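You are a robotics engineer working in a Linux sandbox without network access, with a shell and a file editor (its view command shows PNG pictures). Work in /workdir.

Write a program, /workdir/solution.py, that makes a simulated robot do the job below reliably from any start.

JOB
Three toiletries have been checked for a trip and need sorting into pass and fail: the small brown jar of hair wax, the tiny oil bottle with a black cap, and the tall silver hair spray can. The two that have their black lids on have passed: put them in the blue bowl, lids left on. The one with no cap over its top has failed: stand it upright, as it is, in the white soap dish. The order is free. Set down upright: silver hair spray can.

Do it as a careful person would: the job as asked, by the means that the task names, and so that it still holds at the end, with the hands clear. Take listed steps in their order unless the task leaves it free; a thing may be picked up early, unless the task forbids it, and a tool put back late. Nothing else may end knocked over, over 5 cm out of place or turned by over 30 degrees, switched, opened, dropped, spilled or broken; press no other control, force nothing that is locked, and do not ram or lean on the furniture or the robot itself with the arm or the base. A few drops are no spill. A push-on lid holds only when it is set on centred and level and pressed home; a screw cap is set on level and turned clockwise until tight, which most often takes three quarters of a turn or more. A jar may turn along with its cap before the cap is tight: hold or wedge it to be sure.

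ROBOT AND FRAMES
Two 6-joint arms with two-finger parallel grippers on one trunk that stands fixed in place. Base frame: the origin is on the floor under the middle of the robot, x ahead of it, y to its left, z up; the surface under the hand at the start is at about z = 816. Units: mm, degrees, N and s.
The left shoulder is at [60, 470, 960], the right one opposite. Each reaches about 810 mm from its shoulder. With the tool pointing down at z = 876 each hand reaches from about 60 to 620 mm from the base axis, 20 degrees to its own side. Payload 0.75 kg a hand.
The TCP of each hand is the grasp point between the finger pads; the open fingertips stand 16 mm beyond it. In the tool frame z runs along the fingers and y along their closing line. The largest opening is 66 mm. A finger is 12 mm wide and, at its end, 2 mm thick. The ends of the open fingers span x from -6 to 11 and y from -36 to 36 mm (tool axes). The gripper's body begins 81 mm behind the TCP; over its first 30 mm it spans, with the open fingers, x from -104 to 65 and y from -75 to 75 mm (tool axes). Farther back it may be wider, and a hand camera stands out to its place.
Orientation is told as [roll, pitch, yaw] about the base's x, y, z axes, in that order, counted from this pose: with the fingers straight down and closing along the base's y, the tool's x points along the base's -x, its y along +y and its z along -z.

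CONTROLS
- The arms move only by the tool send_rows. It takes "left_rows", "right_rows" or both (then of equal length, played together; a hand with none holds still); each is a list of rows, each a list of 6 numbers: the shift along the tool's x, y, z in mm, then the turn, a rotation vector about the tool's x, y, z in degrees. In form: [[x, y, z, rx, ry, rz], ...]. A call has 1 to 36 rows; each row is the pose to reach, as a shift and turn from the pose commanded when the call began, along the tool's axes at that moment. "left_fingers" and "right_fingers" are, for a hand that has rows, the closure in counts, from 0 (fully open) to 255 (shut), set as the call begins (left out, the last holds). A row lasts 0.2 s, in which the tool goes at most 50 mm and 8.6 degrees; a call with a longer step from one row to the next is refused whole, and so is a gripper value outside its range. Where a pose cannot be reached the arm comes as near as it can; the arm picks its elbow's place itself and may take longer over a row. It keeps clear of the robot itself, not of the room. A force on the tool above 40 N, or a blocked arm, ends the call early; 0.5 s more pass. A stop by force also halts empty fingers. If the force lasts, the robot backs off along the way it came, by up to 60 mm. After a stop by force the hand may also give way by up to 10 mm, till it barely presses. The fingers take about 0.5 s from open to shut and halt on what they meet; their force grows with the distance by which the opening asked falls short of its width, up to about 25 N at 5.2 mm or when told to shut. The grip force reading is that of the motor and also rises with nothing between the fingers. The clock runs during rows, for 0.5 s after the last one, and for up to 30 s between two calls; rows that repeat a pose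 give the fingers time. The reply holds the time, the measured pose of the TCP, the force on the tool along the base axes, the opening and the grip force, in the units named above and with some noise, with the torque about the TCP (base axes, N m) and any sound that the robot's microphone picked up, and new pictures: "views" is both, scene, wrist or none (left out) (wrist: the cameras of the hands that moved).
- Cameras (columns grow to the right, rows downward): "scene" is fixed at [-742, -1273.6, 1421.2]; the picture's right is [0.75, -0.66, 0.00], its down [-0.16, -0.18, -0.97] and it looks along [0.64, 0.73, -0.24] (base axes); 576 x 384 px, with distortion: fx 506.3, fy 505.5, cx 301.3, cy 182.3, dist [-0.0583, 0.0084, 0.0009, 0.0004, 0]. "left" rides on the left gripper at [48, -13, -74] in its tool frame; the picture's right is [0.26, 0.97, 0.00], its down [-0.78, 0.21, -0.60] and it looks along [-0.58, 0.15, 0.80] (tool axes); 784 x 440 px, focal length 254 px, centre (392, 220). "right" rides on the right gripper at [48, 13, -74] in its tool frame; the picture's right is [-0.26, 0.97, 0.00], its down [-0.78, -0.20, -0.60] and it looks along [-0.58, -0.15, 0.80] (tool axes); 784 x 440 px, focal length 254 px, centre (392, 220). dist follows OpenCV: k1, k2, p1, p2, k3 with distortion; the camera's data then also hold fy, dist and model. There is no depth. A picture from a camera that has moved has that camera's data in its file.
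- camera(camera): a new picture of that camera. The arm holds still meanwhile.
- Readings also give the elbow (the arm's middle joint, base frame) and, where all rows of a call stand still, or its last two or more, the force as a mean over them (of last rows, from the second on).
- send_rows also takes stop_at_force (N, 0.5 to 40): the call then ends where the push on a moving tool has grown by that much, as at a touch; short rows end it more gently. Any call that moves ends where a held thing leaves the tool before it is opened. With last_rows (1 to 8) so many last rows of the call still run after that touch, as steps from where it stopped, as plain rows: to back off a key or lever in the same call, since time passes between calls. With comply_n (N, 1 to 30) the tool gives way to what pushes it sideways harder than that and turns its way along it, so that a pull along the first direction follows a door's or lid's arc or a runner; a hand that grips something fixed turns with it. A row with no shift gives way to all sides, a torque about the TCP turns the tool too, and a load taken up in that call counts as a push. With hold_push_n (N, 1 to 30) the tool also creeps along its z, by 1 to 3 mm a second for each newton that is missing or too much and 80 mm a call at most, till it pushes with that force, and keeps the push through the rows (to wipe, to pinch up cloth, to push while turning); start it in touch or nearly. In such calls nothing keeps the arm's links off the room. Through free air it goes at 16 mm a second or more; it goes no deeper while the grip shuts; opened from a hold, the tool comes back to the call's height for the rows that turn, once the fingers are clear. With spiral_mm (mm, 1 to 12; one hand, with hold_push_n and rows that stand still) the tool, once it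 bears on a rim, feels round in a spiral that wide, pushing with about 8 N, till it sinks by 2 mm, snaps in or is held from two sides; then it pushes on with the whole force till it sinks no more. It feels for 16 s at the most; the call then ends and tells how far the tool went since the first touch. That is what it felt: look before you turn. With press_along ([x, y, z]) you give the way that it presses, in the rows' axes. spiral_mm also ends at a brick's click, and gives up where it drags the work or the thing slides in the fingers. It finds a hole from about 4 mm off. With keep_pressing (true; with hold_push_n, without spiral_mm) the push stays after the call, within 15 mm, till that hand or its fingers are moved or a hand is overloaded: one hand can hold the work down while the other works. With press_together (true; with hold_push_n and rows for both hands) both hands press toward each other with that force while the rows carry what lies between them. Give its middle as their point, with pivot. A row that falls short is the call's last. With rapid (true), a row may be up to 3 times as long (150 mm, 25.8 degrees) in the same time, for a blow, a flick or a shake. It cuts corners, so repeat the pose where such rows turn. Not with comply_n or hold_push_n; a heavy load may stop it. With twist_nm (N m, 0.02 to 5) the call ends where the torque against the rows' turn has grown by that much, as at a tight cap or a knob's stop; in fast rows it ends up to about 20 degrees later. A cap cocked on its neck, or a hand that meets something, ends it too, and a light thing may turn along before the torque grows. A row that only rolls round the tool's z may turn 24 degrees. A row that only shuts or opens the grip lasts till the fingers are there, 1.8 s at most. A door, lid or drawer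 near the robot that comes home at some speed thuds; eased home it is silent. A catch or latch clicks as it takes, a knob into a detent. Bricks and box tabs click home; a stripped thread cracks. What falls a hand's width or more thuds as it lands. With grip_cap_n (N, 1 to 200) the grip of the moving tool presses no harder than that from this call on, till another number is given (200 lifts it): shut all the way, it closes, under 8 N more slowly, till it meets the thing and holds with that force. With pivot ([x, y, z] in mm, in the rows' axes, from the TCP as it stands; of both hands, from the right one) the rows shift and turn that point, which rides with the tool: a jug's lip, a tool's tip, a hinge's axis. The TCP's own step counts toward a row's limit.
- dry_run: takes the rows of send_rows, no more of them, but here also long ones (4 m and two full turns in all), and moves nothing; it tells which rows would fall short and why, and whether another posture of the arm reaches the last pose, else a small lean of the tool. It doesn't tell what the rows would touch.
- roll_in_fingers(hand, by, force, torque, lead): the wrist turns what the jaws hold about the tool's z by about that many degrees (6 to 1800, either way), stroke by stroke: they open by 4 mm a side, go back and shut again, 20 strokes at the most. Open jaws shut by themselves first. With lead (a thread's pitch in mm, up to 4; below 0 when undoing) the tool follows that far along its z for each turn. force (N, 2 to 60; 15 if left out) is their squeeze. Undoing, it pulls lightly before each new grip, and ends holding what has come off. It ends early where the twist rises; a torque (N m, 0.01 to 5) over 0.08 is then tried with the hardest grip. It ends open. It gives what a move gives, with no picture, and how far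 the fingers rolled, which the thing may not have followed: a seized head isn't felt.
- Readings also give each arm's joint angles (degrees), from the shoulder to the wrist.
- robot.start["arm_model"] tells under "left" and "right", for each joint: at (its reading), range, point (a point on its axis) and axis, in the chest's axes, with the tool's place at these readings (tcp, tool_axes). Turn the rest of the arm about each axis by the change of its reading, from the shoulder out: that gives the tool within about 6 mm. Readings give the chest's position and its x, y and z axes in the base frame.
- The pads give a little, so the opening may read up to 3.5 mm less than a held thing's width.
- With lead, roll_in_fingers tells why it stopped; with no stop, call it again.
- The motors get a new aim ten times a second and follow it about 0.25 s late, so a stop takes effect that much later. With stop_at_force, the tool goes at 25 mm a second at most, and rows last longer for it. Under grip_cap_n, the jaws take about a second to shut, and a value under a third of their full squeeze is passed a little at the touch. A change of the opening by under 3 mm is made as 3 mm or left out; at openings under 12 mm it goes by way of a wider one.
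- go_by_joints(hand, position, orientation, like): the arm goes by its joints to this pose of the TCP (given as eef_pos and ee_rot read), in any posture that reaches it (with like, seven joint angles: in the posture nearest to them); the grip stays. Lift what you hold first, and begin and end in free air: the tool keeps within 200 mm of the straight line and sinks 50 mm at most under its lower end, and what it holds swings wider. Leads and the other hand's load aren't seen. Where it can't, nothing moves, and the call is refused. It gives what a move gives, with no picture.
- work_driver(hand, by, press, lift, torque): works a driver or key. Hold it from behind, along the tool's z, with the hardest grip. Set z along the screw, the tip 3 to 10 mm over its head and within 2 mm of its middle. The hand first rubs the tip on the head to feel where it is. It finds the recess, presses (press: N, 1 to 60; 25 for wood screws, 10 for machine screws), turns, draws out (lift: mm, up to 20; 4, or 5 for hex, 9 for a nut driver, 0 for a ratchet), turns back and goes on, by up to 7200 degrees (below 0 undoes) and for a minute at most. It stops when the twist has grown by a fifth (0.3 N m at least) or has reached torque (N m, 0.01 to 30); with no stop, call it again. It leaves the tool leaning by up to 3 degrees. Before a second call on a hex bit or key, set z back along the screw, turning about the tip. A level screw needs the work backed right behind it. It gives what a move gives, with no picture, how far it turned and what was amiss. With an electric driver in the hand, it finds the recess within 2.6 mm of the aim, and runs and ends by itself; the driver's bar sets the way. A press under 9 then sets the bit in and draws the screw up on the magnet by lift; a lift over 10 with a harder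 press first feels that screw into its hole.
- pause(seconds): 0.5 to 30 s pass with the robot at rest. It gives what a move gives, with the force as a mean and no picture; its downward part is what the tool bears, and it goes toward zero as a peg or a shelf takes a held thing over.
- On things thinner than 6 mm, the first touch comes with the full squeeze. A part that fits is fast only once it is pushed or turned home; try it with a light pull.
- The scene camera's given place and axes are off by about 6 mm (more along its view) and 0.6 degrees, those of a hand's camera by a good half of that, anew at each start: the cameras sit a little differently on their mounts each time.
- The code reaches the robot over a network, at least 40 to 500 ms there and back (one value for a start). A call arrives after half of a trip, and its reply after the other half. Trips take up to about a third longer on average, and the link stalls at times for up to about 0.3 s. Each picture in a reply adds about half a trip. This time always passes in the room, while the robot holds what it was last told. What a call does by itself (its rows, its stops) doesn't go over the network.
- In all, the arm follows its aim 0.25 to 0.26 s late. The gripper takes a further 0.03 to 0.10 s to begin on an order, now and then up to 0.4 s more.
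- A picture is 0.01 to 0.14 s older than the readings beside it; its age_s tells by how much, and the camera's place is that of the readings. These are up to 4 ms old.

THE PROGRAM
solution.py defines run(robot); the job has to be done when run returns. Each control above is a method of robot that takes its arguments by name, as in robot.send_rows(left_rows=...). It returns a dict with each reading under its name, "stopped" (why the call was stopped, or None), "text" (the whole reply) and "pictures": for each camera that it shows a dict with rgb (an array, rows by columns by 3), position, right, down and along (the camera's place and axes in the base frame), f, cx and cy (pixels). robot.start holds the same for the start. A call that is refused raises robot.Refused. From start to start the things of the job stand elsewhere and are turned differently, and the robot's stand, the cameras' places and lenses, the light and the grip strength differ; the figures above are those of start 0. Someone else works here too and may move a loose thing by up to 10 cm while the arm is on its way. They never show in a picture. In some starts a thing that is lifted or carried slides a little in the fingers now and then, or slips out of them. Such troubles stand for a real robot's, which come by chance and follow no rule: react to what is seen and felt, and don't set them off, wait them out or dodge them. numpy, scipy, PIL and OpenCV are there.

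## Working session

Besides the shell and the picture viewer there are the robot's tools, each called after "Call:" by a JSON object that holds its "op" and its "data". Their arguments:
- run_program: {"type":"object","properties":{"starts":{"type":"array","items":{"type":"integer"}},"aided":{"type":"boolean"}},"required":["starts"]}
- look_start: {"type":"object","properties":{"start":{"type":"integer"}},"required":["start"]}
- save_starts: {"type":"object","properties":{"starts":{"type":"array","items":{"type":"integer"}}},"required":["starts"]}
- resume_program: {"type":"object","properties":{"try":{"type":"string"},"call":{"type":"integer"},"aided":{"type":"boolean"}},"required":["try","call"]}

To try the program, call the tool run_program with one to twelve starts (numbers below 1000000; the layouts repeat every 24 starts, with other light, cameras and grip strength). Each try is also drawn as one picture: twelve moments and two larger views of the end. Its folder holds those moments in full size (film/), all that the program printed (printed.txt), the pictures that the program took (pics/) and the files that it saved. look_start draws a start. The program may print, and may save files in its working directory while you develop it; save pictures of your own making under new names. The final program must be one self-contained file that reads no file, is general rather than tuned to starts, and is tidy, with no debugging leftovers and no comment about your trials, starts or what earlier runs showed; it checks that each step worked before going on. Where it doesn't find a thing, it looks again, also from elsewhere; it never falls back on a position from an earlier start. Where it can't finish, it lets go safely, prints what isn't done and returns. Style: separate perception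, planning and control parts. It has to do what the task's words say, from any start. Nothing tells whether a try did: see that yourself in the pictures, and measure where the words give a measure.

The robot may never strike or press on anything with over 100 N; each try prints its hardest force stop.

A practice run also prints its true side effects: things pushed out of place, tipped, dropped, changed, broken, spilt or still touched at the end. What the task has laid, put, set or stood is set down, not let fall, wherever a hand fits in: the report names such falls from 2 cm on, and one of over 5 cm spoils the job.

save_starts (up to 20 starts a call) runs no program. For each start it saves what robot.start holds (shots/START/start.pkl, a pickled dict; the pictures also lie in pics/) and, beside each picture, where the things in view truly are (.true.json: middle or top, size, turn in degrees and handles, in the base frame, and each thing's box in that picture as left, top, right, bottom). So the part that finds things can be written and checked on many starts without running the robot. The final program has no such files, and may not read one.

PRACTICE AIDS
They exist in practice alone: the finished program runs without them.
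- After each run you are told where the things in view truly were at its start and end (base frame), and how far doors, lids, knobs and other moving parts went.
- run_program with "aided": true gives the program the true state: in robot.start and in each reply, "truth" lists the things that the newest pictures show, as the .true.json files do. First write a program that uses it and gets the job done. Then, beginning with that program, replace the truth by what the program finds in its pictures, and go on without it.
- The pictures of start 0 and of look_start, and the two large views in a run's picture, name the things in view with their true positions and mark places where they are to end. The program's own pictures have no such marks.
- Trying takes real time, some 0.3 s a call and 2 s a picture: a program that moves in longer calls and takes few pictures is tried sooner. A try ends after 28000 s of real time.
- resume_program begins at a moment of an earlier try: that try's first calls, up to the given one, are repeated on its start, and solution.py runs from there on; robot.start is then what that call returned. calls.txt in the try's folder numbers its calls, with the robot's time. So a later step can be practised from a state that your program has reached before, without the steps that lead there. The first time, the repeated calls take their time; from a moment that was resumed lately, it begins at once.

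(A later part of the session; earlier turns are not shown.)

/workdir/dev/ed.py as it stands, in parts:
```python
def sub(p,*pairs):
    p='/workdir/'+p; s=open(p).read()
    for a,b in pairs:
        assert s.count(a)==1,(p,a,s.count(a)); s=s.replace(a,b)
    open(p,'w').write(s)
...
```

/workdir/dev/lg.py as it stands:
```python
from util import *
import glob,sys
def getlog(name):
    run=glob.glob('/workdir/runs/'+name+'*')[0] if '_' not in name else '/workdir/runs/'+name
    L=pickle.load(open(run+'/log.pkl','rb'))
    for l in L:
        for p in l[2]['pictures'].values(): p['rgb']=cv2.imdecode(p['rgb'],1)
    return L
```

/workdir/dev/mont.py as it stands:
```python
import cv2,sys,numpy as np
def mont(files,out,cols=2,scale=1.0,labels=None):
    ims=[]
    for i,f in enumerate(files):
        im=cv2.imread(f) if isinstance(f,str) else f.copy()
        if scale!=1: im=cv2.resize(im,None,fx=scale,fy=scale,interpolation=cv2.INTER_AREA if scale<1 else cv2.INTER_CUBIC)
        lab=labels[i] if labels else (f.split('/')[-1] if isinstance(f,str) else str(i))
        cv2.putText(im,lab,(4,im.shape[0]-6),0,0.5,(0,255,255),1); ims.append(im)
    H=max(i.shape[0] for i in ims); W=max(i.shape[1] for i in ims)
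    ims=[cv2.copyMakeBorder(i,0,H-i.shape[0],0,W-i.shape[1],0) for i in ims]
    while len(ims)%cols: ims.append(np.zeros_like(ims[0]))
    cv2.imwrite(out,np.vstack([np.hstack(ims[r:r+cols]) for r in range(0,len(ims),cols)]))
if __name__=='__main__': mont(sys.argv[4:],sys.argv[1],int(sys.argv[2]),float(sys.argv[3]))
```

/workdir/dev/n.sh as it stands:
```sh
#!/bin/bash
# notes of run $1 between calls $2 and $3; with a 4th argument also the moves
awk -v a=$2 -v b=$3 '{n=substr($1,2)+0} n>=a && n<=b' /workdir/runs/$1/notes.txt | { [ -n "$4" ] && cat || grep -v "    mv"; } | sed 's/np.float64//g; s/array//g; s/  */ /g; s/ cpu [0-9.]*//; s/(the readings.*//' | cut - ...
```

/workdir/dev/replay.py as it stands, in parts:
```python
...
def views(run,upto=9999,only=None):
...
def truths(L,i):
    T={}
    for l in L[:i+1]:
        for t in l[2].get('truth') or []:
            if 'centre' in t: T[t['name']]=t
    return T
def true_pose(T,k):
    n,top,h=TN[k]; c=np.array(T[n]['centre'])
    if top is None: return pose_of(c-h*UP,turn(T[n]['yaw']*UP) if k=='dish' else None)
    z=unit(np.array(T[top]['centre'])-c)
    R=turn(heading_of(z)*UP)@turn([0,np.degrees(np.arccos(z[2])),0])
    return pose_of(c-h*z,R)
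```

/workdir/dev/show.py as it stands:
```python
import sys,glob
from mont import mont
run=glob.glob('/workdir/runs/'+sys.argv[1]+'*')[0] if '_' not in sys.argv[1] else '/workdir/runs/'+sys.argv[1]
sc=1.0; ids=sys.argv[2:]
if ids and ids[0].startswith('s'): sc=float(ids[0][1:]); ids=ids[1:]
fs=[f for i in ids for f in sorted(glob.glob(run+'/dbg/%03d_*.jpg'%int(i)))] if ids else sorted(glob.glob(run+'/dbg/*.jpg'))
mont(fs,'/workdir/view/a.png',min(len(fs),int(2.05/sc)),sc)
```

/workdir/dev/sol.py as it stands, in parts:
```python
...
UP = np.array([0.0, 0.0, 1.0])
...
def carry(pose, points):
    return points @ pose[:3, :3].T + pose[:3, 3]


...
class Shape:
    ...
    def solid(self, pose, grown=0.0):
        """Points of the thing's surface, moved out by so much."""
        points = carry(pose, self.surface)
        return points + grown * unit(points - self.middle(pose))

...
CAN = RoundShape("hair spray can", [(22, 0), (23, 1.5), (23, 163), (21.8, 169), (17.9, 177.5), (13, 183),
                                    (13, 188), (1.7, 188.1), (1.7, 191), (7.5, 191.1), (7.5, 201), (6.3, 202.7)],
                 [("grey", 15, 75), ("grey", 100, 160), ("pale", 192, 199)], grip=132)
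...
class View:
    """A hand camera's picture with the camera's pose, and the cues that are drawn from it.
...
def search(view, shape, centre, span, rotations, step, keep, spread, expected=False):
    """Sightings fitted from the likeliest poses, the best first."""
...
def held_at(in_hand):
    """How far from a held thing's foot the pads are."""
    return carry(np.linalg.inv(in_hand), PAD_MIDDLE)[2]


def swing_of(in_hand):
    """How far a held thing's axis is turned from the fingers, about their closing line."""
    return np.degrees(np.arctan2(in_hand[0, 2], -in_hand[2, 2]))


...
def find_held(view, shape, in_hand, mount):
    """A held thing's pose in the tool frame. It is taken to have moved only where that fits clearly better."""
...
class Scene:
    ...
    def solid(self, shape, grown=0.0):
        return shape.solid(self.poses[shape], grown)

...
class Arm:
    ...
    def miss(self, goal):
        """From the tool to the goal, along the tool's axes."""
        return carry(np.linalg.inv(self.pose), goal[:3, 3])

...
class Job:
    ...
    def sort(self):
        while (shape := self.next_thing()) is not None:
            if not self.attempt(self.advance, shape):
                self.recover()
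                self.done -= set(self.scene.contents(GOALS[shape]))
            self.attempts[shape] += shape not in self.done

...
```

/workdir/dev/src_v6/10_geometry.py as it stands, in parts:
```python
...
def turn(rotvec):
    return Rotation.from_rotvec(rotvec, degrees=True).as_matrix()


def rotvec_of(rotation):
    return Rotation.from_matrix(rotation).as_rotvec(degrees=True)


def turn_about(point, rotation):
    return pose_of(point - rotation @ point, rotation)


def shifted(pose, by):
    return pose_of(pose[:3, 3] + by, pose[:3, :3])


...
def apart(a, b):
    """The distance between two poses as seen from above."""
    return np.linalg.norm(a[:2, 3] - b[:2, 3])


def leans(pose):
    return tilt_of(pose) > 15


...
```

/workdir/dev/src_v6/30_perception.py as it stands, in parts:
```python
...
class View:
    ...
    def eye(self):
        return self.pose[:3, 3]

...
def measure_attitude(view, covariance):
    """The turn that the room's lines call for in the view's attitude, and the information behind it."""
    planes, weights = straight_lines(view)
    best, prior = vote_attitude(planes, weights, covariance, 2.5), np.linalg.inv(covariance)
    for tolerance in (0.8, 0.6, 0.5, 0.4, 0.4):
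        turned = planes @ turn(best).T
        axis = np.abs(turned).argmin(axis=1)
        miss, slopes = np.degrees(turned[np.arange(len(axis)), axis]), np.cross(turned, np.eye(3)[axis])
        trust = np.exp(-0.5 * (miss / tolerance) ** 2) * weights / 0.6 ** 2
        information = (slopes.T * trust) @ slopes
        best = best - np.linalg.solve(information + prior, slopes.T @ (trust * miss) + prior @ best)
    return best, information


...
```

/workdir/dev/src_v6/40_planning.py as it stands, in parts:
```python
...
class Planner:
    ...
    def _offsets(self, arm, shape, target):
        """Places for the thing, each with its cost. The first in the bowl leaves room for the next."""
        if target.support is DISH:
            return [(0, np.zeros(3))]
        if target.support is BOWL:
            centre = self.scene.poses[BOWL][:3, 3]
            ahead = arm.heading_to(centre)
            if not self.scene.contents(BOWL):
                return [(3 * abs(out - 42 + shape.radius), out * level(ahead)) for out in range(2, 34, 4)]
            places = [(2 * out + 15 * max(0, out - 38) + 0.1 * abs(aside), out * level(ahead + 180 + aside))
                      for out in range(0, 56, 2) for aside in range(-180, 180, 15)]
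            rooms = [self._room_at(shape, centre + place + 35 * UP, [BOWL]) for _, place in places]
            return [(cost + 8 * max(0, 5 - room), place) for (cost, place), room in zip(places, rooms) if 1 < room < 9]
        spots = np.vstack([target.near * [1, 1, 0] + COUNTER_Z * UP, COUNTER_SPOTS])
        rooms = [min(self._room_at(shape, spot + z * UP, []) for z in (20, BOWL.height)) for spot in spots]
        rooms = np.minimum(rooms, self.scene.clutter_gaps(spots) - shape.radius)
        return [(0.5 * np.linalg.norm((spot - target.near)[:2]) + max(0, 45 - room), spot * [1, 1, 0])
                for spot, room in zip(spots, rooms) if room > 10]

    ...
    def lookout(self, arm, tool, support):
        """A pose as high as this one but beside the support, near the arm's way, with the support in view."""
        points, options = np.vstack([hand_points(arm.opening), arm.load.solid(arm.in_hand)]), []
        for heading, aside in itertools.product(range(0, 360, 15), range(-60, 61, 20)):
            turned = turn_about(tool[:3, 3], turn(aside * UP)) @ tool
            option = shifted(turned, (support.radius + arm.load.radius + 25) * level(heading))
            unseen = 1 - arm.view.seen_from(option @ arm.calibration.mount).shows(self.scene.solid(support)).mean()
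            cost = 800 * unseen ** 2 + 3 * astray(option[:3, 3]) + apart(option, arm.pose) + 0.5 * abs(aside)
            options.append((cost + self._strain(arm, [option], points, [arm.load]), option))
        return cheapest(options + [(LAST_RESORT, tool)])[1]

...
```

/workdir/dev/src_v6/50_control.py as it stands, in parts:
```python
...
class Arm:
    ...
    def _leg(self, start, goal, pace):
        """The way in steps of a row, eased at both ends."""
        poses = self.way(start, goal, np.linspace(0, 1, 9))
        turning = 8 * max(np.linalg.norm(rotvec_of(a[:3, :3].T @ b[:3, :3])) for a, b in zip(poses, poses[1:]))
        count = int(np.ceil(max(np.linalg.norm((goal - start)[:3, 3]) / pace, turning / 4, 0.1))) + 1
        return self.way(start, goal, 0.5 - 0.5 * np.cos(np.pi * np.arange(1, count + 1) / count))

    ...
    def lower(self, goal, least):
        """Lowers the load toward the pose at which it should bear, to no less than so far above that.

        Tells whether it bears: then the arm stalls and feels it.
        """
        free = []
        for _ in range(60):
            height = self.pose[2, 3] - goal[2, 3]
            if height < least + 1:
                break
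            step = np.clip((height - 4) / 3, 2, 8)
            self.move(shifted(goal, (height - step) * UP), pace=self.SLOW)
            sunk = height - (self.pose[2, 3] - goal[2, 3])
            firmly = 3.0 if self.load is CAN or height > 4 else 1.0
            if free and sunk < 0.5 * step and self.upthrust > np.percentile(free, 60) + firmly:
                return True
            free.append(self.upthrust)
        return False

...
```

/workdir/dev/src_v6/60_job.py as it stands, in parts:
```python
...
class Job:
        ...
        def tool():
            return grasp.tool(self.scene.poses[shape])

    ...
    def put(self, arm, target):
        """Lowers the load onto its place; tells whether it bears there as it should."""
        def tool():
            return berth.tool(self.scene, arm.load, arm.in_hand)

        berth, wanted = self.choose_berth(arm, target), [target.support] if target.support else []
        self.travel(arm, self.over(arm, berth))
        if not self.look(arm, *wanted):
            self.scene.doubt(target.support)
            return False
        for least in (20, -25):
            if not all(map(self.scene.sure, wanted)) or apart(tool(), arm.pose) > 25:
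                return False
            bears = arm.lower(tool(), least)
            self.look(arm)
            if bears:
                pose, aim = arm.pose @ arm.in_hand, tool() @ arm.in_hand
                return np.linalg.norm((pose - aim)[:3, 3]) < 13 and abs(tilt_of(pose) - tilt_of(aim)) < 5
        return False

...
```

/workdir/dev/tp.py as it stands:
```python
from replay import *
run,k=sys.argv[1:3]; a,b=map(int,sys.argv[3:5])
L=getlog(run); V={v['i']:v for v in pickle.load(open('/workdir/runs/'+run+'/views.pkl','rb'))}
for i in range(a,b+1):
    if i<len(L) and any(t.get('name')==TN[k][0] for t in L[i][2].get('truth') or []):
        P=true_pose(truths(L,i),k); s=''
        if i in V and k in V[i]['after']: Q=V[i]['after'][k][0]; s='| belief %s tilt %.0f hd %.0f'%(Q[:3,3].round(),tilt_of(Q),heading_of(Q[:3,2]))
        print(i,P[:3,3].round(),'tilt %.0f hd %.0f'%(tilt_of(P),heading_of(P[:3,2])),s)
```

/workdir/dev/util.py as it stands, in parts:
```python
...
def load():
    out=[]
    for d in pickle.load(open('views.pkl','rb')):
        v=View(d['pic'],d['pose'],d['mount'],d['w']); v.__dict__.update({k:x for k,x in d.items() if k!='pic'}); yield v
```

View /workdir/view/a.png

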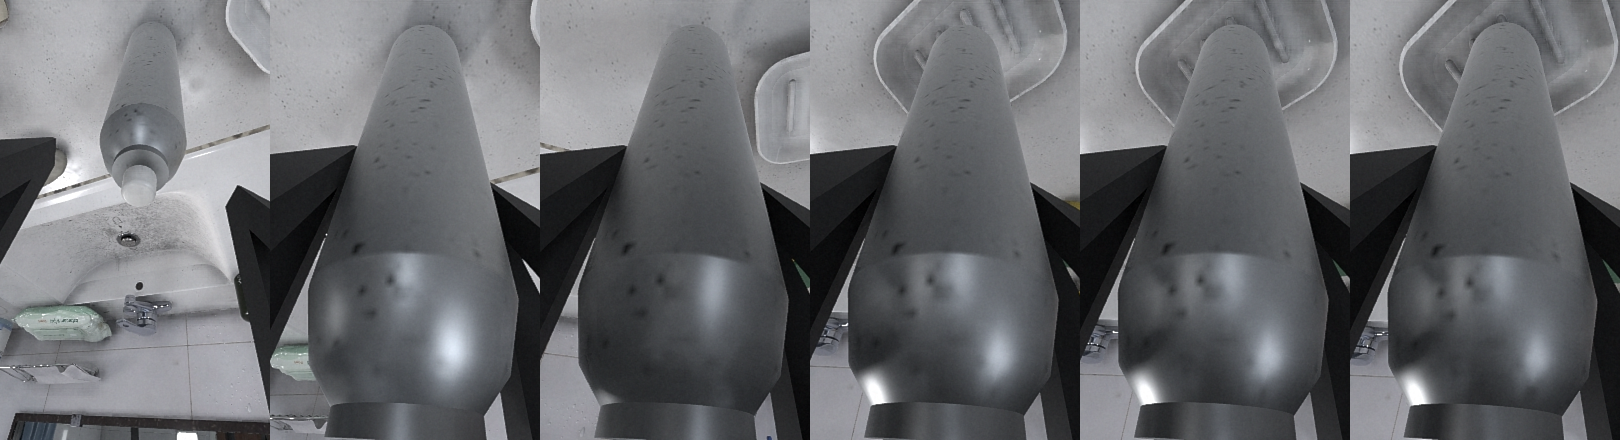

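```bash
cd /workdir/dev; python3 - <<'E'
from replay import *
import json
for i,view,v,a,L in views('020_start41001',40):
    if a['load']=='can': break
print('rerun',held_at(a['in_hand']),swing_of(a['in_hand']), 'true', held_at(np.linalg.inv(a['pose'])@true_pose(truths(L,i),'can')))
p=next(iter(L[i][2]['pictures'].values()))
for n in (27,30,32,36,48):
    rgb=cv2.imread('/workdir/runs/019_start41001/pics/%03d_left.png'%n)[...,::-1]
    V=View({**p,'rgb':rgb},a['mount'],a['mount'],45.3,view.tint); ih=find_held(V,CAN,a['in_hand'],a['mount']); ih=find_held(V,CAN,ih,a['mount'])
    print(n,round(held_at(ih),1),round(swing_of(ih),1),'top in tool',carry(ih,CAN.height*UP).round(1),'highest',CAN.solid(ih)[:,2].min().round(1))
# all first-look holds and slides of the upright can in logged runs
import glob,os
first=[];sl=[]
for d in sorted(glob.glob('/workdir/runs/0[12]*')):
    try: V=pickle.load(open(d+'/views.pkl','rb'))
    except Exception: continue
    prev=None
    for v in V:
        aa=[x for x in v.get('arms',{}).values() if x['load']=='can']
        if not aa or abs(swing_of(aa[0]['in_hand']))>45: prev=None; continue
        h=held_at(aa[0]['in_hand'])
        if prev is None: first.append(h)
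        elif h-prev>4: sl.append(round(h-prev))
        prev=h
print(len(first),np.percentile(first,[0,2,10,50,90,100]).round(1),sorted(sl))
E
cat ../runs/019_start41001/pics/020_left.json | head -c 600; grep -h "spray button slides" -r ../runs/*/printed.txt 2>/dev/null | head -3
```

```text
rerun 130.87819595266703 -11.448006670120856 true 135.12329386391718
27 130.0 -11.6 top in tool [-13.7   0.4 -70.9] highest -72.1
30 130.0 -11.4 top in tool [-13.1   0.2 -71. ] highest -72.3
32 130.2 -11.6 top in tool [-13.7   0.6 -70.7] highest -72.0
36 129.9 -11.6 top in tool [-13.6   0.2 -71. ] highest -72.3
48 129.9 -12.1 top in tool [-14.2   0.1 -70.9] highest -72.2
78 [129.4 129.7 130.3 131.7 133.6 142.2] [4, 4, 4, 4, 4, 6, 6, 6, 9, 9, 10, 11, 11, 12, 26]
{"position": [304.9, 263.6, 1107.8], "right": [0.388, 0.9154, -0.1071], "down": [0.6708, -0.2008, 0.7138], "along": [0.6321, -0.3488, -0.6921], "f": 254.3, "cx": 392.0, "cy": 220.0, "age_s": 0.028}
```

```bash
cd /workdir/dev; python3 - <<'E'
import glob,re,numpy as np
rows=[]
for f in sorted(glob.glob('/workdir/runs/0[12]*/notes.txt')):
    if int(f.split('/')[3][:3])<14: continue
    on=False; seq=[]
    for l in open(f):
        if 'PICK' in l: on=' can ' in l and 'z132' in l; seq=[]
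        elif on and '    mv' in l and (' pick ' in l or ' settle ' in l):
            m=re.search(r'\[\s*(-?\d+)\s+(-?\d+)\s+(-?\d+)\] miss \[\s*(\S+)\s+(\S+)\s+(\S+?)\s*\].* w (\S+)',l)
            if int(m[3])<965 and float(m[7])>60: seq.append(float(m[6]))
        elif on and 'held' in l:
            on=False
            if seq: rows.append((min(seq),len(seq),f.split('/')[3]))
rows.sort(); print(len(rows),rows[:8],np.percentile([r[0] for r in rows],[10,50,90]))
E
sed -n 13,30p ../runs/019_start41001/calls.txt | tr '\n' ';'; echo; sed -n 13,30p ../runs/020_start41001/calls.txt | tr '\n' ';'; ./n.sh 020_start41001 9 44 x | cut -c1-130
```

```text
52 [(-1.6, 1, '015_start742'), (-1.5, 1, '014_start116'), (-1.1, 1, '018_start3016'), (-1.0, 1, '014_start109'), (-1.0, 1, '016_start3002'), (-1.0, 1, '016_start3011'), (-0.8, 1, '016_start3009'), (-0.7, 1, '014_start102')] [-0.98 -0.15  1.  ]
13 40.2 s send_rows;14 41.1 s send_rows;15 43.1 s send_rows;16 44.1 s send_rows;17 45.9 s send_rows;18 49.4 s send_rows;19 51.0 s send_rows;20 52.3 s send_rows;21 53.3 s send_rows;22 58.4 s send_rows;23 59.4 s send_rows;24 63.3 s send_rows;25 64.2 s send_rows;26 66.1 s send_rows;27 67.3 s send_rows;28 68.2 s send_rows;29 70.1 s send_rows;30 71.2 s send_rows;
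13 38.9 s send_rows;14 39.8 s send_rows;15 42.0 s send_rows;16 42.9 s send_rows;17 44.7 s send_rows;18 48.3 s send_rows;19 49.8 s send_rows;20 51.1 s send_rows;21 52.1 s send_rows;22 57.3 s send_rows;23 58.2 s send_rows;24 62.0 s send_rows;25 63.0 s send_rows;26 65.0 s send_rows;27 66.1 s send_rows;28 67.1 s send_rows;29 68.9 s send_rows;30 70.0 s send_rows;[9 21s] look []
[9 21s] look []
[9 21s] [(([-0.7, 0.3, -0.3, 4.3, -1.2, -1.5]), ([ 0. , 0. , -1.7])), (([ 1.4, -0.3, 0.3, -3.4, 0.6, -4.5]), ([ 8.4, 13.9, -0.7]))
[9 21s] PICK left can h-37 L12 z132
[10 32s] mv r go [ 295 -420 1135] miss [ 2.3 2.7 -0.5] dz 0.6 w 66.0 Fz 10.0
[11 36s] mv l go [ 359 244 1090] miss [ 0.9 0.5 -2.8] dz 2.6 w 66.0 Fz 6.6
[12 37s] look ['can'] can [383 226 819] t0 0.76 e[8 7]
[13 39s] mv l pick [ 362 242 1089] miss [-1. -0.2 1.4] dz -1.2 w 66.0 Fz -9.7
[14 40s] look ['can'] can [382 226 819] t0 0.76 e[7 7]
[15 42s] mv l pick [ 368 236 1045] miss [-0.3 0.6 1.8] dz -1.7 w 66.0 Fz 6.7
[16 43s] look ['can'] can [383 225 819] t0 0.78 e[8 6]
[17 45s] mv l settle [ 370 235 1039] miss [0.4 0.4 0.7] dz -0.8 w 66.0 Fz 6.7
[18 48s] mv l pick [385 224 952] miss [-0.5 -0.5 -0.3] dz 0.4 w 66.0 Fz 7.2
[20 51s] mv l pick [385 224 965] miss [-3. 0.1 -4.8] dz 5.3 w 45.4 Fz -11.5
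[21 52s] look [] held [ 1.2 0.2 -0.9] tilt 0.7
[21 52s] APPROACH left ('dish', None, False)
[21 52s] berth 0 (([0., 0., 0.]), -19, 0)
[22 57s] mv l go [378 245 985] miss [0.9 1.4 2.7] dz -2.8 w 45.2 Fz 5.0
[23 58s] look ['dish'] dish [377 357 818] t0 0.89 e[7 6]; held [ 1.5 0.1 -0.9] tilt 0.4
[23 58s] PUT left ('dish', None, False)
[23 58s] berth 0 (([0., 0., 0.]), -20, 0)
[24 62s] mv l go [378 357 988] miss [-0.4 -0.1 0.4] dz -0.3 w 45.2 Fz 4.8
[25 63s] look ['dish'] dish [376 359 817] t0 0.89 e[6 7]; held [ 1.3 0.1 -0.9] tilt 0.5
[26 65s] mv l lower [378 358 980] miss [ 0.3 -0.4 0.5] dz -0.6 w 45.2 Fz 5.4
[27 66s] mv l lower [378 358 975] miss [0.5 0.7 0.4] dz -0.5 w 45.2 Fz 5.9
[28 67s] look [] held [ 1.3 0.1 -0.9] tilt 0.0
[29 69s] mv l lower [378 358 970] miss [0.2 0.4 0.4] dz -0.5 w 45.2 Fz 6.2
[30 70s] mv l lower [378 358 968] miss [-0.1 -0.4 0.5] dz -0.4 w 45.2 Fz 6.2
[31 71s] mv l lower [378 358 966] miss [ 0.1 -0.3 -0. ] dz -0.0 w 45.2 Fz 6.1
[32 72s] mv l lower [378 358 964] miss [ 0.1 -0.2 -0.1] dz 0.1 w 45.2 Fz 5.4
[33 73s] mv l lower [378 358 962] miss [ 0.5 -0.2 0.7] dz -0.8 w 45.2 Fz 5.6
[34 74s] mv l lower [378 358 961] miss [-1.1 1. -0.6] dz 0.8 w 45.2 Fz 5.4
[35 76s] mv l lower [378 358 958] miss [ 0.4 -0.6 0.2] dz -0.3 w 45.2 Fz 8.8
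[36 77s] mv l lower [378 358 956] miss [1.2 0.1 1.7] dz -1.9 w 45.2 Fz 10.7
[37 78s] look [] held [ 1.3 0.1 -0.9] tilt 0.4
[37 78s] RELEASE left
[39 84s] mv l release [ 358 363 1055] miss [-1. -0.2 -3.2] dz 3.4 w 66.0 Fz -9.5
[39 84s] INSPECT can
[40 86s] mv l go [ 367 375 1102] miss [-0.2 -0.9 0.7] dz -0.7 w 66.0 Fz -9.4
[41 87s] look ['can', 'dish'] can [375 360 826] t0 0.87 e[4 7]; dish [374 359 816] t0 0.89 e[4 7]
[41 87s] PICK right jar h61 L12 z38
[42 91s] mv l go [ 295 420 1135] miss [2.3 0.2 1.2] dz -1.2 w 66.0 Fz 9.3
[43 96s] mv r go [ 318 -10 1067] miss [ -1.3 -12.3 1.5] dz -1.0 w 66.0 Fz 8.6
[44 97s] look ['jar'] jar [335 30 817] t0 0.91 e[ 5 11]
```

```bash
cd /workdir/dev; ./n.sh 020_start41007 204 231 x | cut -c1-130; python3 tp.py 020_start41007 bot 204 231 | cut -c1-170; python3 show.py 020_start41007 s0.6 206 210 214 223 228 229
```

```text
[204 495s] look ['bowl'] bowl [ 395 -254 820] t0 1.00 e[-9 5]; held [ 3.1 0.1 -2.2] tilt 0.2
[204 495s] PUT right ('bowl', None, False)
[204 495s] berth 43 (([-30. , -1.5, 0. ]), 5, 0)
[205 501s] mv r go [ 368 -256 941] miss [ 0.2 -0.6 -0.4] dz 0.3 w 30.3 Fz 0.8
[206 502s] look ['bowl'] bowl [ 397 -260 816] t0 1.00 e[-6 -1]; held [ 3.5 0.2 -2.4] tilt 0.4
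[207 504s] mv r lower [ 371 -262 933] miss [ 0.7 -0.9 1.5] dz -1.6 w 30.3 Fz 6.2
[208 506s] mv r lower [ 371 -262 927] miss [ 0. 1. -0.1] dz 0.1 w 30.3 Fz 6.7
[209 507s] mv r lower [ 371 -262 919] miss [ 1.3 -0.1 4.7] dz -4.8 w 30.3 Fz 13.2
[210 508s] look [] held [ 3.5 0.3 -2.4] tilt 0.4
[210 508s] APPROACH right ('bowl', None, False)
[210 508s] berth 44 (([-21.9, -23.3, 0. ]), 31, 0)
[211 514s] mv r go [ 317 -174 936] miss [-1.5 -0.8 -4.7] dz 4.8 w 30.3 Fz 5.7
[212 515s] look ['bowl'] bowl [ 395 -257 819] t0 1.00 e[-8 1]; held [ 4.2 -0.2 0.1] tilt 1.1
[212 515s] PUT right ('bowl', None, False)
[212 515s] berth 37 (([-30. , -1.3, 0. ]), 5, 0)
[213 521s] mv r go [ 369 -258 942] miss [ 0.5 0.3 -2.2] dz 2.1 w 30.3 Fz 2.2
[214 522s] look ['bowl'] bowl [ 397 -260 816] t0 1.00 e[-6 -2]; held [4. 0.1 0.3] tilt 1.2
[215 524s] mv r lower [ 371 -261 932] miss [ 0.6 -0.5 0.6] dz -0.6 w 30.3 Fz 5.8
[216 526s] mv r lower [ 371 -261 924] miss [1.4 0.1 3.5] dz -3.7 w 30.4 Fz 15.8
[217 527s] mv r lower [ 371 -261 920] miss [-0.4 -0.1 2.3] dz -2.2 w 30.4 Fz 15.0
[218 529s] mv r lower [ 371 -261 914] miss [-1.1 0. -6.5] dz 6.6 w 30.3 Fz 5.7
[219 530s] mv r lower [ 371 -261 900] miss [0. 0.4 1.1] dz -1.1 w 30.3 Fz 6.3
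[220 531s] mv r lower [ 371 -261 893] miss [ 0.3 -0.2 -0.7] dz 0.7 w 30.3 Fz 6.1
[221 533s] mv r lower [ 371 -261 884] miss [-0.4 -0.4 0.4] dz -0.3 w 30.3 Fz 6.1
[222 534s] mv r lower [ 371 -261 879] miss [-0.5 -0.6 0.3] dz -0.2 w 30.3 Fz 6.0
[223 535s] look [] held [10.3 -0. 1.8] tilt 25.7
[224 538s] mv r lower [ 378 -260 873] miss [-0.6 -2.2 0.2] dz -0.4 w 30.3 Fz 1.3
[225 540s] mv r lower [ 378 -260 871] miss [-0.2 0.4 -1.3] dz 1.2 w 30.3 Fz 5.9
[226 541s] mv r lower [ 378 -260 867] miss [-1. 0.6 1. ] dz -1.3 w 30.3 Fz 6.7
[227 542s] mv r lower [ 378 -260 867] miss [-0.9 0.7 1.4] dz -1.6 w 30.3 Fz 9.1
[228 543s] look [] held [10.5 0.1 1.6] tilt 0.4
[228 543s] RECOVER
[228 543s] SET_ASIDE right
[229 545s] look [] held [10.5 0.2 1.5] tilt 0.9
[229 545s] PUT right (None, ([ 367.9, -261.7, 873.7]), np.False_)
[229 545s] berth 9 (([ 300., -160., 0.]), 67, 0)
[230 552s] mv r go [ 304 -151 872] miss [ 1.5 2.7 -1.7] dz 2.1 w 30.3 Fz 5.6
[231 553s] look [] held [10. -0.1 1.2] tilt 1.4
204 [ 336. -139.  899.] tilt 0 hd 0 | belief [ 333. -140.  900.] tilt 0 hd -62
205 [ 371. -252.  905.] tilt 2 hd -135 
206 [ 369. -254.  905.] tilt 0 hd 0 | belief [ 364. -255.  906.] tilt 0 hd -36
207 [ 374. -260.  899.] tilt 2 hd 180 
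208 [ 372. -263.  891.] tilt 2 hd 90 
209 [ 374. -260.  887.] tilt 2 hd 180 
210 [ 374. -260.  887.] tilt 2 hd 180 | belief [ 368. -262.  888.] tilt 0 hd -151
211 [ 317. -176.  893.] tilt 0 hd 0 
212 [ 317. -176.  892.] tilt 0 hd 0 | belief [ 314. -177.  894.] tilt 1 hd -177
213 [ 371. -257.  901.] tilt 0 hd 0 
214 [ 371. -257.  901.] tilt 0 hd 0 | belief [ 365. -258.  902.] tilt 1 hd -23
215 [ 373. -259.  894.] tilt 0 hd 0 
216 [ 377. -260.  890.] tilt 5 hd 180 
217 [ 380. -259.  886.] tilt 19 hd -175 
218 [ 383. -258.  874.] tilt 27 hd -173 
219 [ 384. -260.  867.] tilt 28 hd -176 
220 [ 385. -258.  858.] tilt 29 hd -173 
221 [ 385. -258.  851.] tilt 30 hd -173 
222 [ 385. -258.  845.] tilt 30 hd -173 
223 [ 385. -258.  845.] tilt 30 hd -173 | belief [ 377. -260.  842.] tilt 26 hd -175
224 [ 376. -257.  840.] tilt 3 hd 180 
225 [ 376. -260.  836.] tilt 3 hd 180 
226 [ 376. -260.  835.] tilt 3 hd 180 
227 [ 376. -260.  835.] tilt 3 hd 180 
228 [ 375. -260.  835.] tilt 2 hd 180 | belief [ 368. -262.  833.] tilt 0 hd 125
229 [ 377. -260.  835.] tilt 3 hd 180 | belief [ 368. -262.  833.] tilt 1 hd 144
230 [ 309. -157.  836.] tilt 2 hd -135 
231 [ 308. -159.  835.] tilt 2 hd 180 | belief [ 304. -160.  834.] tilt 1 hd -139
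```

View /workdir/view/a.png

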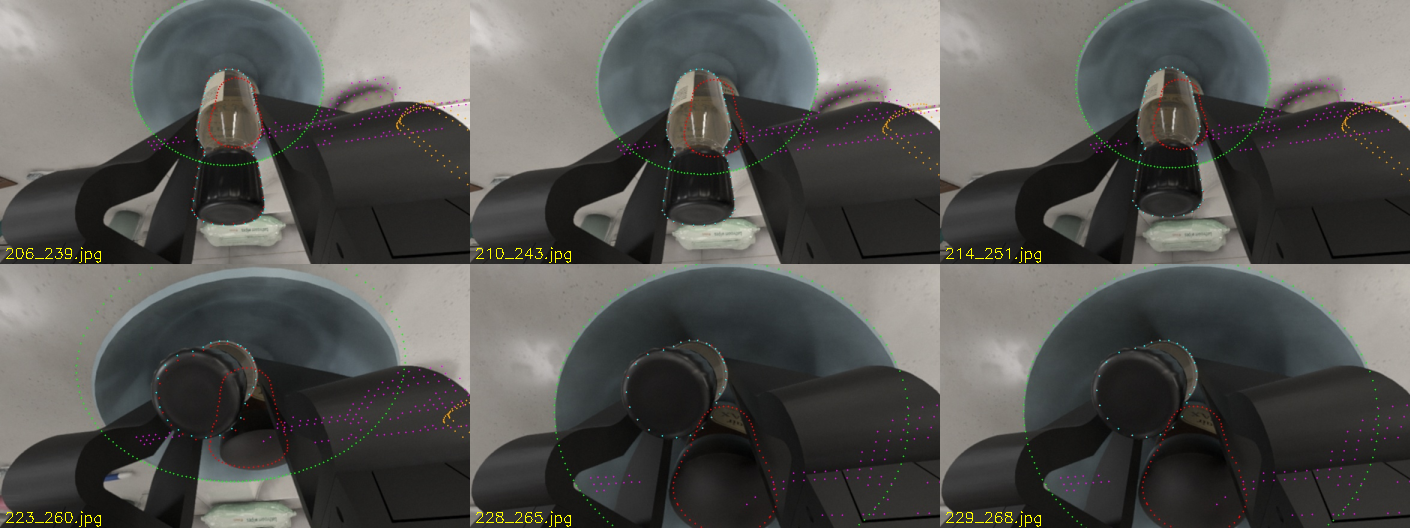

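```bash
cd /workdir/dev; cat > lo2.py <<'E'
import glob,re,numpy as np
rows=[]
for f in sorted(glob.glob('/workdir/runs/0[12]*/notes.txt')):
    if int(f.split('/')[3][:3])<14: continue
    seq=[]; segs=[]
    for l in open(f):
        if '    mv' in l and ' lower ' in l:
            m=re.search(r'^\[(\d+) .*\[\s*(-?\d+)\s+(-?\d+)\s+(-?\d+)\] miss.* dz (\S+) w (\S+) Fz (\S+)',l); seq.append((int(m[1]),int(m[4])-float(m[5]),float(m[7]),float(m[5]),float(m[6])))
        elif 'look' in l and seq: segs.append(seq); seq=[]
        elif ('RELEASE' in l or 'APPROACH' in l or 'RECOVER' in l or 'PUT' in l) and segs:
            end=segs[-1][-1][1]
            for sg in segs:
                for j in range(1,len(sg)):
                    F=[s[2] for s in sg[:j]]
                    rows.append((sg[j][1]-end,sg[j][2],sg[j][2]-max(F),sg[j][2]-np.percentile(F,60),sg[j][3],j,f.split('/')[3][:3]+f.split('/')[3][9:]+':%d'%sg[j][0],sg[j][4],'RELEASE' in l))
            segs=[]
fr=[r for r in rows if r[0]>8]
print(len(rows),len(fr),'Fz',np.percentile([r[1] for r in fr],[1,10,50,90,99]),'over max',np.percentile([r[2] for r in fr],[50,90,99]))
for r in sorted(fr,key=lambda r:-r[1])[:16]: print('h%.0f Fz %.1f overmax %.1f over60 %.1f dz %.1f j%d %s w%.0f %s'%r)
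print()
for r in sorted(fr,key=lambda r:-r[2])[:14]: print('h%.0f Fz %.1f overmax %.1f over60 %.1f dz %.1f j%d %s w%.0f %s'%r)
print('ended without release'); 
for r in rows:
    if not r[8] and r[0]==0: print('h%.0f Fz %.1f overmax %.1f over60 %.1f dz %.1f j%d %s w%.0f %s'%r)
E
python3 lo2.py; grep -h "berth" ../runs/01[68]_*/notes.txt ../runs/020*/notes.txt | sed 's/np.float64//g; s/array//g; s/  */ /g' | grep -E "\(\[ ?-[0-9]" | awk '{$1="";$2="";print}' | sort | uniq | head -40 | tr '\n' ';' | cut -c1-1800
```

```text
1744 839 Fz [0.338 4.2   5.8   7.    7.7  ] over max [-0.4  1.6  7.2]
h59 Fz 15.8 overmax 10.0 over60 10.0 dz -3.7 j1 02041007:216 w30 False
h54 Fz 15.0 overmax -0.8 over60 3.2 dz -2.2 j2 02041007:217 w30 False
h24 Fz 8.4 overmax 0.1 over60 1.1 dz -0.3 j6 0163010:103 w30 True
h32 Fz 8.3 overmax 0.6 over60 1.2 dz 0.3 j5 0163010:102 w30 True
h12 Fz 8.1 overmax 0.5 over60 1.0 dz -0.3 j6 014109:112 w30 True
h58 Fz 8.0 overmax 1.3 over60 1.3 dz -0.3 j1 0171940:92 w31 True
h68 Fz 7.9 overmax 2.5 over60 2.5 dz -0.3 j1 0171923:128 w30 True
h41 Fz 7.7 overmax 1.5 over60 1.5 dz -1.0 j3 014114:99 w30 True
h34 Fz 7.7 overmax 0.7 over60 2.0 dz -2.2 j4 0151213:94 w30 True
h64 Fz 7.7 overmax 2.9 over60 2.9 dz -0.1 j1 0163010:98 w30 True
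h36 Fz 7.6 overmax 0.6 over60 0.6 dz -0.7 j3 014109:109 w30 True
h28 Fz 7.6 overmax -0.3 over60 0.4 dz 0.4 j6 0171923:133 w30 True
h43 Fz 7.5 overmax 0.2 over60 0.8 dz -0.3 j3 0163005:100 w30 True
h26 Fz 7.5 overmax 0.5 over60 0.8 dz 0.1 j6 0163006:105 w30 True
h62 Fz 7.5 overmax 3.8 over60 3.8 dz -0.5 j1 0183019:66 w31 True
h54 Fz 7.5 overmax 0.0 over60 1.5 dz 0.1 j2 0183019:67 w31 True

h18 Fz 6.8 overmax 10.7 over60 10.7 dz -1.1 j1 0171930:99 w30 False
h18 Fz 4.2 overmax 10.0 over60 10.0 dz 0.3 j1 0171930:27 w45 True
h59 Fz 15.8 overmax 10.0 over60 10.0 dz -3.7 j1 02041007:216 w30 False
h56 Fz 4.5 overmax 9.4 over60 9.4 dz 2.1 j1 0163003:54 w51 True
h54 Fz 5.3 overmax 8.9 over60 8.9 dz -1.6 j1 014102:90 w51 True
h70 Fz 5.2 overmax 8.2 over60 8.2 dz -1.0 j1 014111:61 w51 True
h66 Fz 6.4 overmax 7.7 over60 7.7 dz -3.6 j1 0171930:63 w51 True
h68 Fz 6.7 overmax 7.7 over60 7.7 dz -3.8 j1 0183022:58 w51 True
h8 Fz 4.9 overmax 7.2 over60 7.2 dz 0.1 j1 0151455:70 w51 True
h64 Fz 4.9 overmax 7.2 over60 7.2 dz -2.5 j1 0183018:62 w51 True
h12 Fz 4.5 overmax 7.0 over60 7.0 dz 1.0 j1 014102:62 w51 True
h65 Fz 5.2 overmax 6.9 over60 6.9 dz -1.8 j1 014112:90 w51 True
h54 Fz 5.5 overmax 6.7 over60 6.7 dz -2.6 j1 0171940:60 w51 True
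h57 Fz 6.2 overmax 6.6 over60 6.6 dz -1.8 j1 014114:97 w30 True
ended without release
h0 Fz 6.8 overmax 8.2 over60 8.2 dz -4.0 j1 014109:61 w51 False
h0 Fz 16.4 overmax 6.9 over60 6.9 dz -3.5 j1 0171930:104 w30 False
h0 Fz 5.8 overmax 6.7 over60 6.7 dz -4.5 j1 0183017:60 w51 False
h0 Fz 13.2 overmax 6.5 over60 6.7 dz -4.8 j2 02041007:209 w30 False
h0 Fz 9.1 overmax 2.4 over60 3.0 dz -1.6 j3 02041007:227 w30 False
  berth 110 (([-31.3, 21.6, 0. ]), -30, 7);  berth 113 (([-36., 12., 0.]), -29, 7);  berth 16 (([-23.8, -24.3, 0. ]), 46, 0);  berth 21 (([-16.7, 34.1, 0. ]), -64, 0);  berth 22 (([-29.2, -17.5, 0. ]), 31, 0);  berth 22 (([-29.4, -17. , 0. ]), 30, 0);  berth 24 (([-16.7, 34.1, 0. ]), -64, 0);  berth 24 (([-29. , -21.3, 0. ]), 36, 0);  berth 25 (([-30.3, -19.4, 0. ]), 33, 0);  berth 26 (([-16.7, 34.1, 0. ]), -64, 0);  berth 26 (([-23.4, -24.7, 0. ]), 47, 0);  berth 28 (([-25.8, -27.9, 0. ]), 47, 0);  berth 28 (([-27.5, -23.2, 0. ]), 40, 0);  berth 29 (([-26.2, -24.6, 0. ]), 43, 0);  berth 29 (([-29. , -21.3, 0. ]), 36, 0);  berth 29 (([-32.3, -15.9, 0. ]), 27, 0);  berth 30 (([-23.5, -21.7, 0. ]), 43, 0);  berth 30 (([-26.4, -24.4, 0. ]), 43, 0);  berth 30 (([-28.9, -18. , 0. ]), 32, 0);  berth 30 (([-29. , -17.7, 0. ]), 31, 0);  berth 31 (([-22.1, -23.2, 0. ]), 46, 0);  berth 31 (([-23.4, -21.9, 0. ]), 43, 0);  berth 31 (([-25.8, -22.2, 0. ]), 41, 0);  berth 32 (([-27.1, -17.1, 0. ]), 32, 0);  berth 33 (([-27. , -20.7, 0. ]), 37, 0);  berth 34 (([-23.1, -19.1, 0. ]), 40, 0);  berth 34 (([-23.2, -22. , 0. ]), 44, 0);  berth 34 (([-23.4, -18.8, 0. ]), 39, 0);  berth 35 (([-21.8, -20.6, 0. ]), 43, 0);  berth 35 (([-23.4, -21.8, 0. ]), 43, 0);  berth 36 (([-21.7, -20.7, 0. ]), 44, 0);  berth 36 (([-24.3, -20.8, 0. ]), 40, 0);  berth 36 (([-24.6, -20.4, 0. ]), 40, 0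);  berth 37 (([-19.7, -25.2, 0. ]), 52, 0);  berth 37 (([-19.9, -25.1, 0. ]), 52, 0);  berth 37 (([-27.2, -16.9, 0. ]), 32, 0);  berth 37 (([-27.3, -20.3, 0. ]), 37, 0);  berth 37 (([-30. , -1.3, 0. ]), 5, 0);  berth 38 (([-26.7, -24.1, 0. ]), 42, 0);  berth 38 (([-27. , -17.2, 0. ]), 33, 0);
```

```bash
cd /workdir/dev; cat > /tmp/e3.py <<'E'
import sys; sys.path.insert(0,'/workdir/dev')
from ed import *
sub('src/10_geometry.py',('''def leans(pose):''','''def turned(a, b):
    """The angle between two poses."""
    return np.linalg.norm(rotvec_of(a[:3, :3].T @ b[:3, :3]))


def leans(pose):'''))
sub('src/40_planning.py',("cost + 8 * max(0, 5 - room), place) for (cost, place), room in zip(places, rooms) if 1 < room < 9]",
 "cost + 15 * max(0, 5 - room), place)\n                    for (cost, place), room in zip(places, rooms) if 1 < room < 9]"),
 ("""            turned = turn_about(tool[:3, 3], turn(aside * UP)) @ tool
            option = shifted(turned, (""","""            swung = turn_about(tool[:3, 3], turn(aside * UP)) @ tool
            option = shifted(swung, ("""))
sub('src/30_perception.py',("""        turned = planes @ turn(best).T
        axis = np.abs(turned).argmin(axis=1)
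        miss, slopes = np.degrees(turned[np.arange(len(axis)), axis]), np.cross(turned, np.eye(3)[axis])
""","""        normals = planes @ turn(best).T
        axis = np.abs(normals).argmin(axis=1)
        miss, slopes = np.degrees(normals[np.arange(len(axis)), axis]), np.cross(normals, np.eye(3)[axis])
"""))
sub('src/50_control.py',("max(np.linalg.norm(rotvec_of(a[:3, :3].T @ b[:3, :3])) for a, b in zip(poses, poses[1:]))","max(map(turned, poses, poses[1:]))"),
("""        Tells whether it bears: then the arm stalls and feels it.
""","""        Tells whether it bears: then the arm stalls and feels it. Well above that pose, where the load can only catch
        on something, a push beyond the joints' friction is enough.
"""),
("""            firmly = 3.0 if self.load is CAN or height > 4 else 1.0
            if free and sunk < 0.5 * step and self.upthrust > np.percentile(free, 60) + firmly:
                return True
""","""            push = self.upthrust - np.percentile(free or [self.upthrust], 60)
            if height > 24:
                bears = push > 4 and self.upthrust > 10
            else:
                bears = push > (3 if self.load is CAN or height > 4 else 1) and sunk < 0.5 * step
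            if bears:
                return True
"""))
sub('src/60_job.py',("""            if not all(map(self.scene.sure, wanted)) or apart(tool(), arm.pose) > 25:
""","""            if not all(map(self.scene.sure, wanted)) or apart(tool(), arm.pose) > 25 or turned(tool(), arm.pose) > 16:
"""))
E
python3 /tmp/e3.py; awk 'length>120{print FILENAME": "FNR}' ../src/*.py; grep -n "turned" ../src/*.py | cut -c1-150; python3 build.py logwrap.py; head -30 mock.py
```

```text
../src/10_geometry.py:81:def turned(a, b):
../src/35_scene.py:141:    """How far a held thing's axis is turned from the fingers, about their closing line."""
../src/40_planning.py:87:        """The thing's pose in the tool frame once the pads have centred it and turned its axis into their plane."""
../src/50_control.py:72:        turning = 8 * max(map(turned, poses, poses[1:]))
../src/60_job.py:147:            if not all(map(self.scene.sure, wanted)) or apart(tool(), arm.pose) > 25 or turned(tool(), arm.pose) > 16:
"""Kinematic stand-in for logic tests: no pictures, truth plus noise, random troubles."""
from plan_test import *
import sol,traceback,io,contextlib
class World:
    class Refused(Exception): pass
    def __init__(s,k,p):
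        s.rng=np.random.default_rng(k); s.p=p; s.job=j=layout(k%24); s.P=dict(j.scene.poses); s.n=0; s.ev=[]
        s.cmd={a.hand:a.reading for a in j.arms}; s.w={h:66. for h in HANDS}; s.held={}
        for a in j.arms: a.robot=s; a.sent=a.reading; a._dead_band=lambda q:(np.zeros(6),np.full(6,1e-3))
    def rest(s,sh,P):
        for g in (BOWL,DISH):
            if apart(pose_of(sh.middle(P)),s.P[g])<g.radius-25: return sh.rested(P,g,s.P[g][:3,3])
        return sh.rested(P)
    def send_rows(s,views=None,**k):
        h='left' if 'left_rows' in k else 'right'; rows=np.array(k[h+'_rows']); s.n+=1; stop=None; F=0
        d=np.diff(np.vstack([np.zeros(6),rows])[:,:3],axis=0); R=turn(np.vstack([np.zeros(3),rows[:,3:]]))
        assert np.linalg.norm(d,axis=1).max()<50 and max(np.linalg.norm(rotvec_of(a.T@b)) for a,b in zip(R,R[1:]))<8.6,'step'
        T=s.cmd[h]=s.cmd[h]@pose_of(rows[-1,:3],turn(rows[-1,3:]))
        if h+'_fingers' in k:
            s.w[h]=66*(1-k[h+'_fingers']/255); s.held.pop(h,None)
            for sh in GOALS:
                if s.w[h]==0 and sh.distance(carry(np.linalg.inv(s.P[sh]),T[None,:3,3]))[0]<-5: s.w[h]=sh.width; s.held[h]=[sh,np.linalg.inv(T)@s.P[sh]]
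        if h in s.held:
            sh,ih=s.held[h]; P=T@ih; up=s.rest(sh,P)[2,3]-P[2,3]
            if up>0: T=shifted(T,up*UP); F=3*up
            s.P[sh]=T@ih
            if up<-5 and len(rows)>3 and s.rng.random()<s.p:
                if s.rng.random()<.5: s.held[h][1]=ih@pose_of(-s.rng.uniform(5,28)*UP); s.ev.append('slide')
                else:
                    del s.held[h]; s.w[h]=0; stop='left the tool'; s.ev.append('drop'+SN[sh]); s.cmd[h]=T
```

```bash
cd /workdir/dev; (OMP_NUM_THREADS=1 timeout 500 python3 mock.py 0 8 0.05 > /tmp/m0.txt & OMP_NUM_THREADS=1 timeout 500 python3 mock.py 8 16 0.05 > /tmp/m1.txt; wait); cat /tmp/m0.txt /tmp/m1.txt | cut -c1-150 | head -24
```

```text
0 3 106 16s ['slide'] oil bottle has slid in fingers. 
1 3 82 13s [] 
2 3 84 16s [] 
3 3 84 20s [] 
4 3 84 10s [] 
5 3 81 12s [] 
6 3 82 16s [] 
7 3 84 15s [] 
8 3 83 11s [] 
9 3 82 12s [] 
10 3 83 11s [] 
11 3 85 13s [] 
12 3 84 12s [] 
13 3 84 14s ['slide'] 
14 3 82 16s [] 
15 3 82 9s [] 
```

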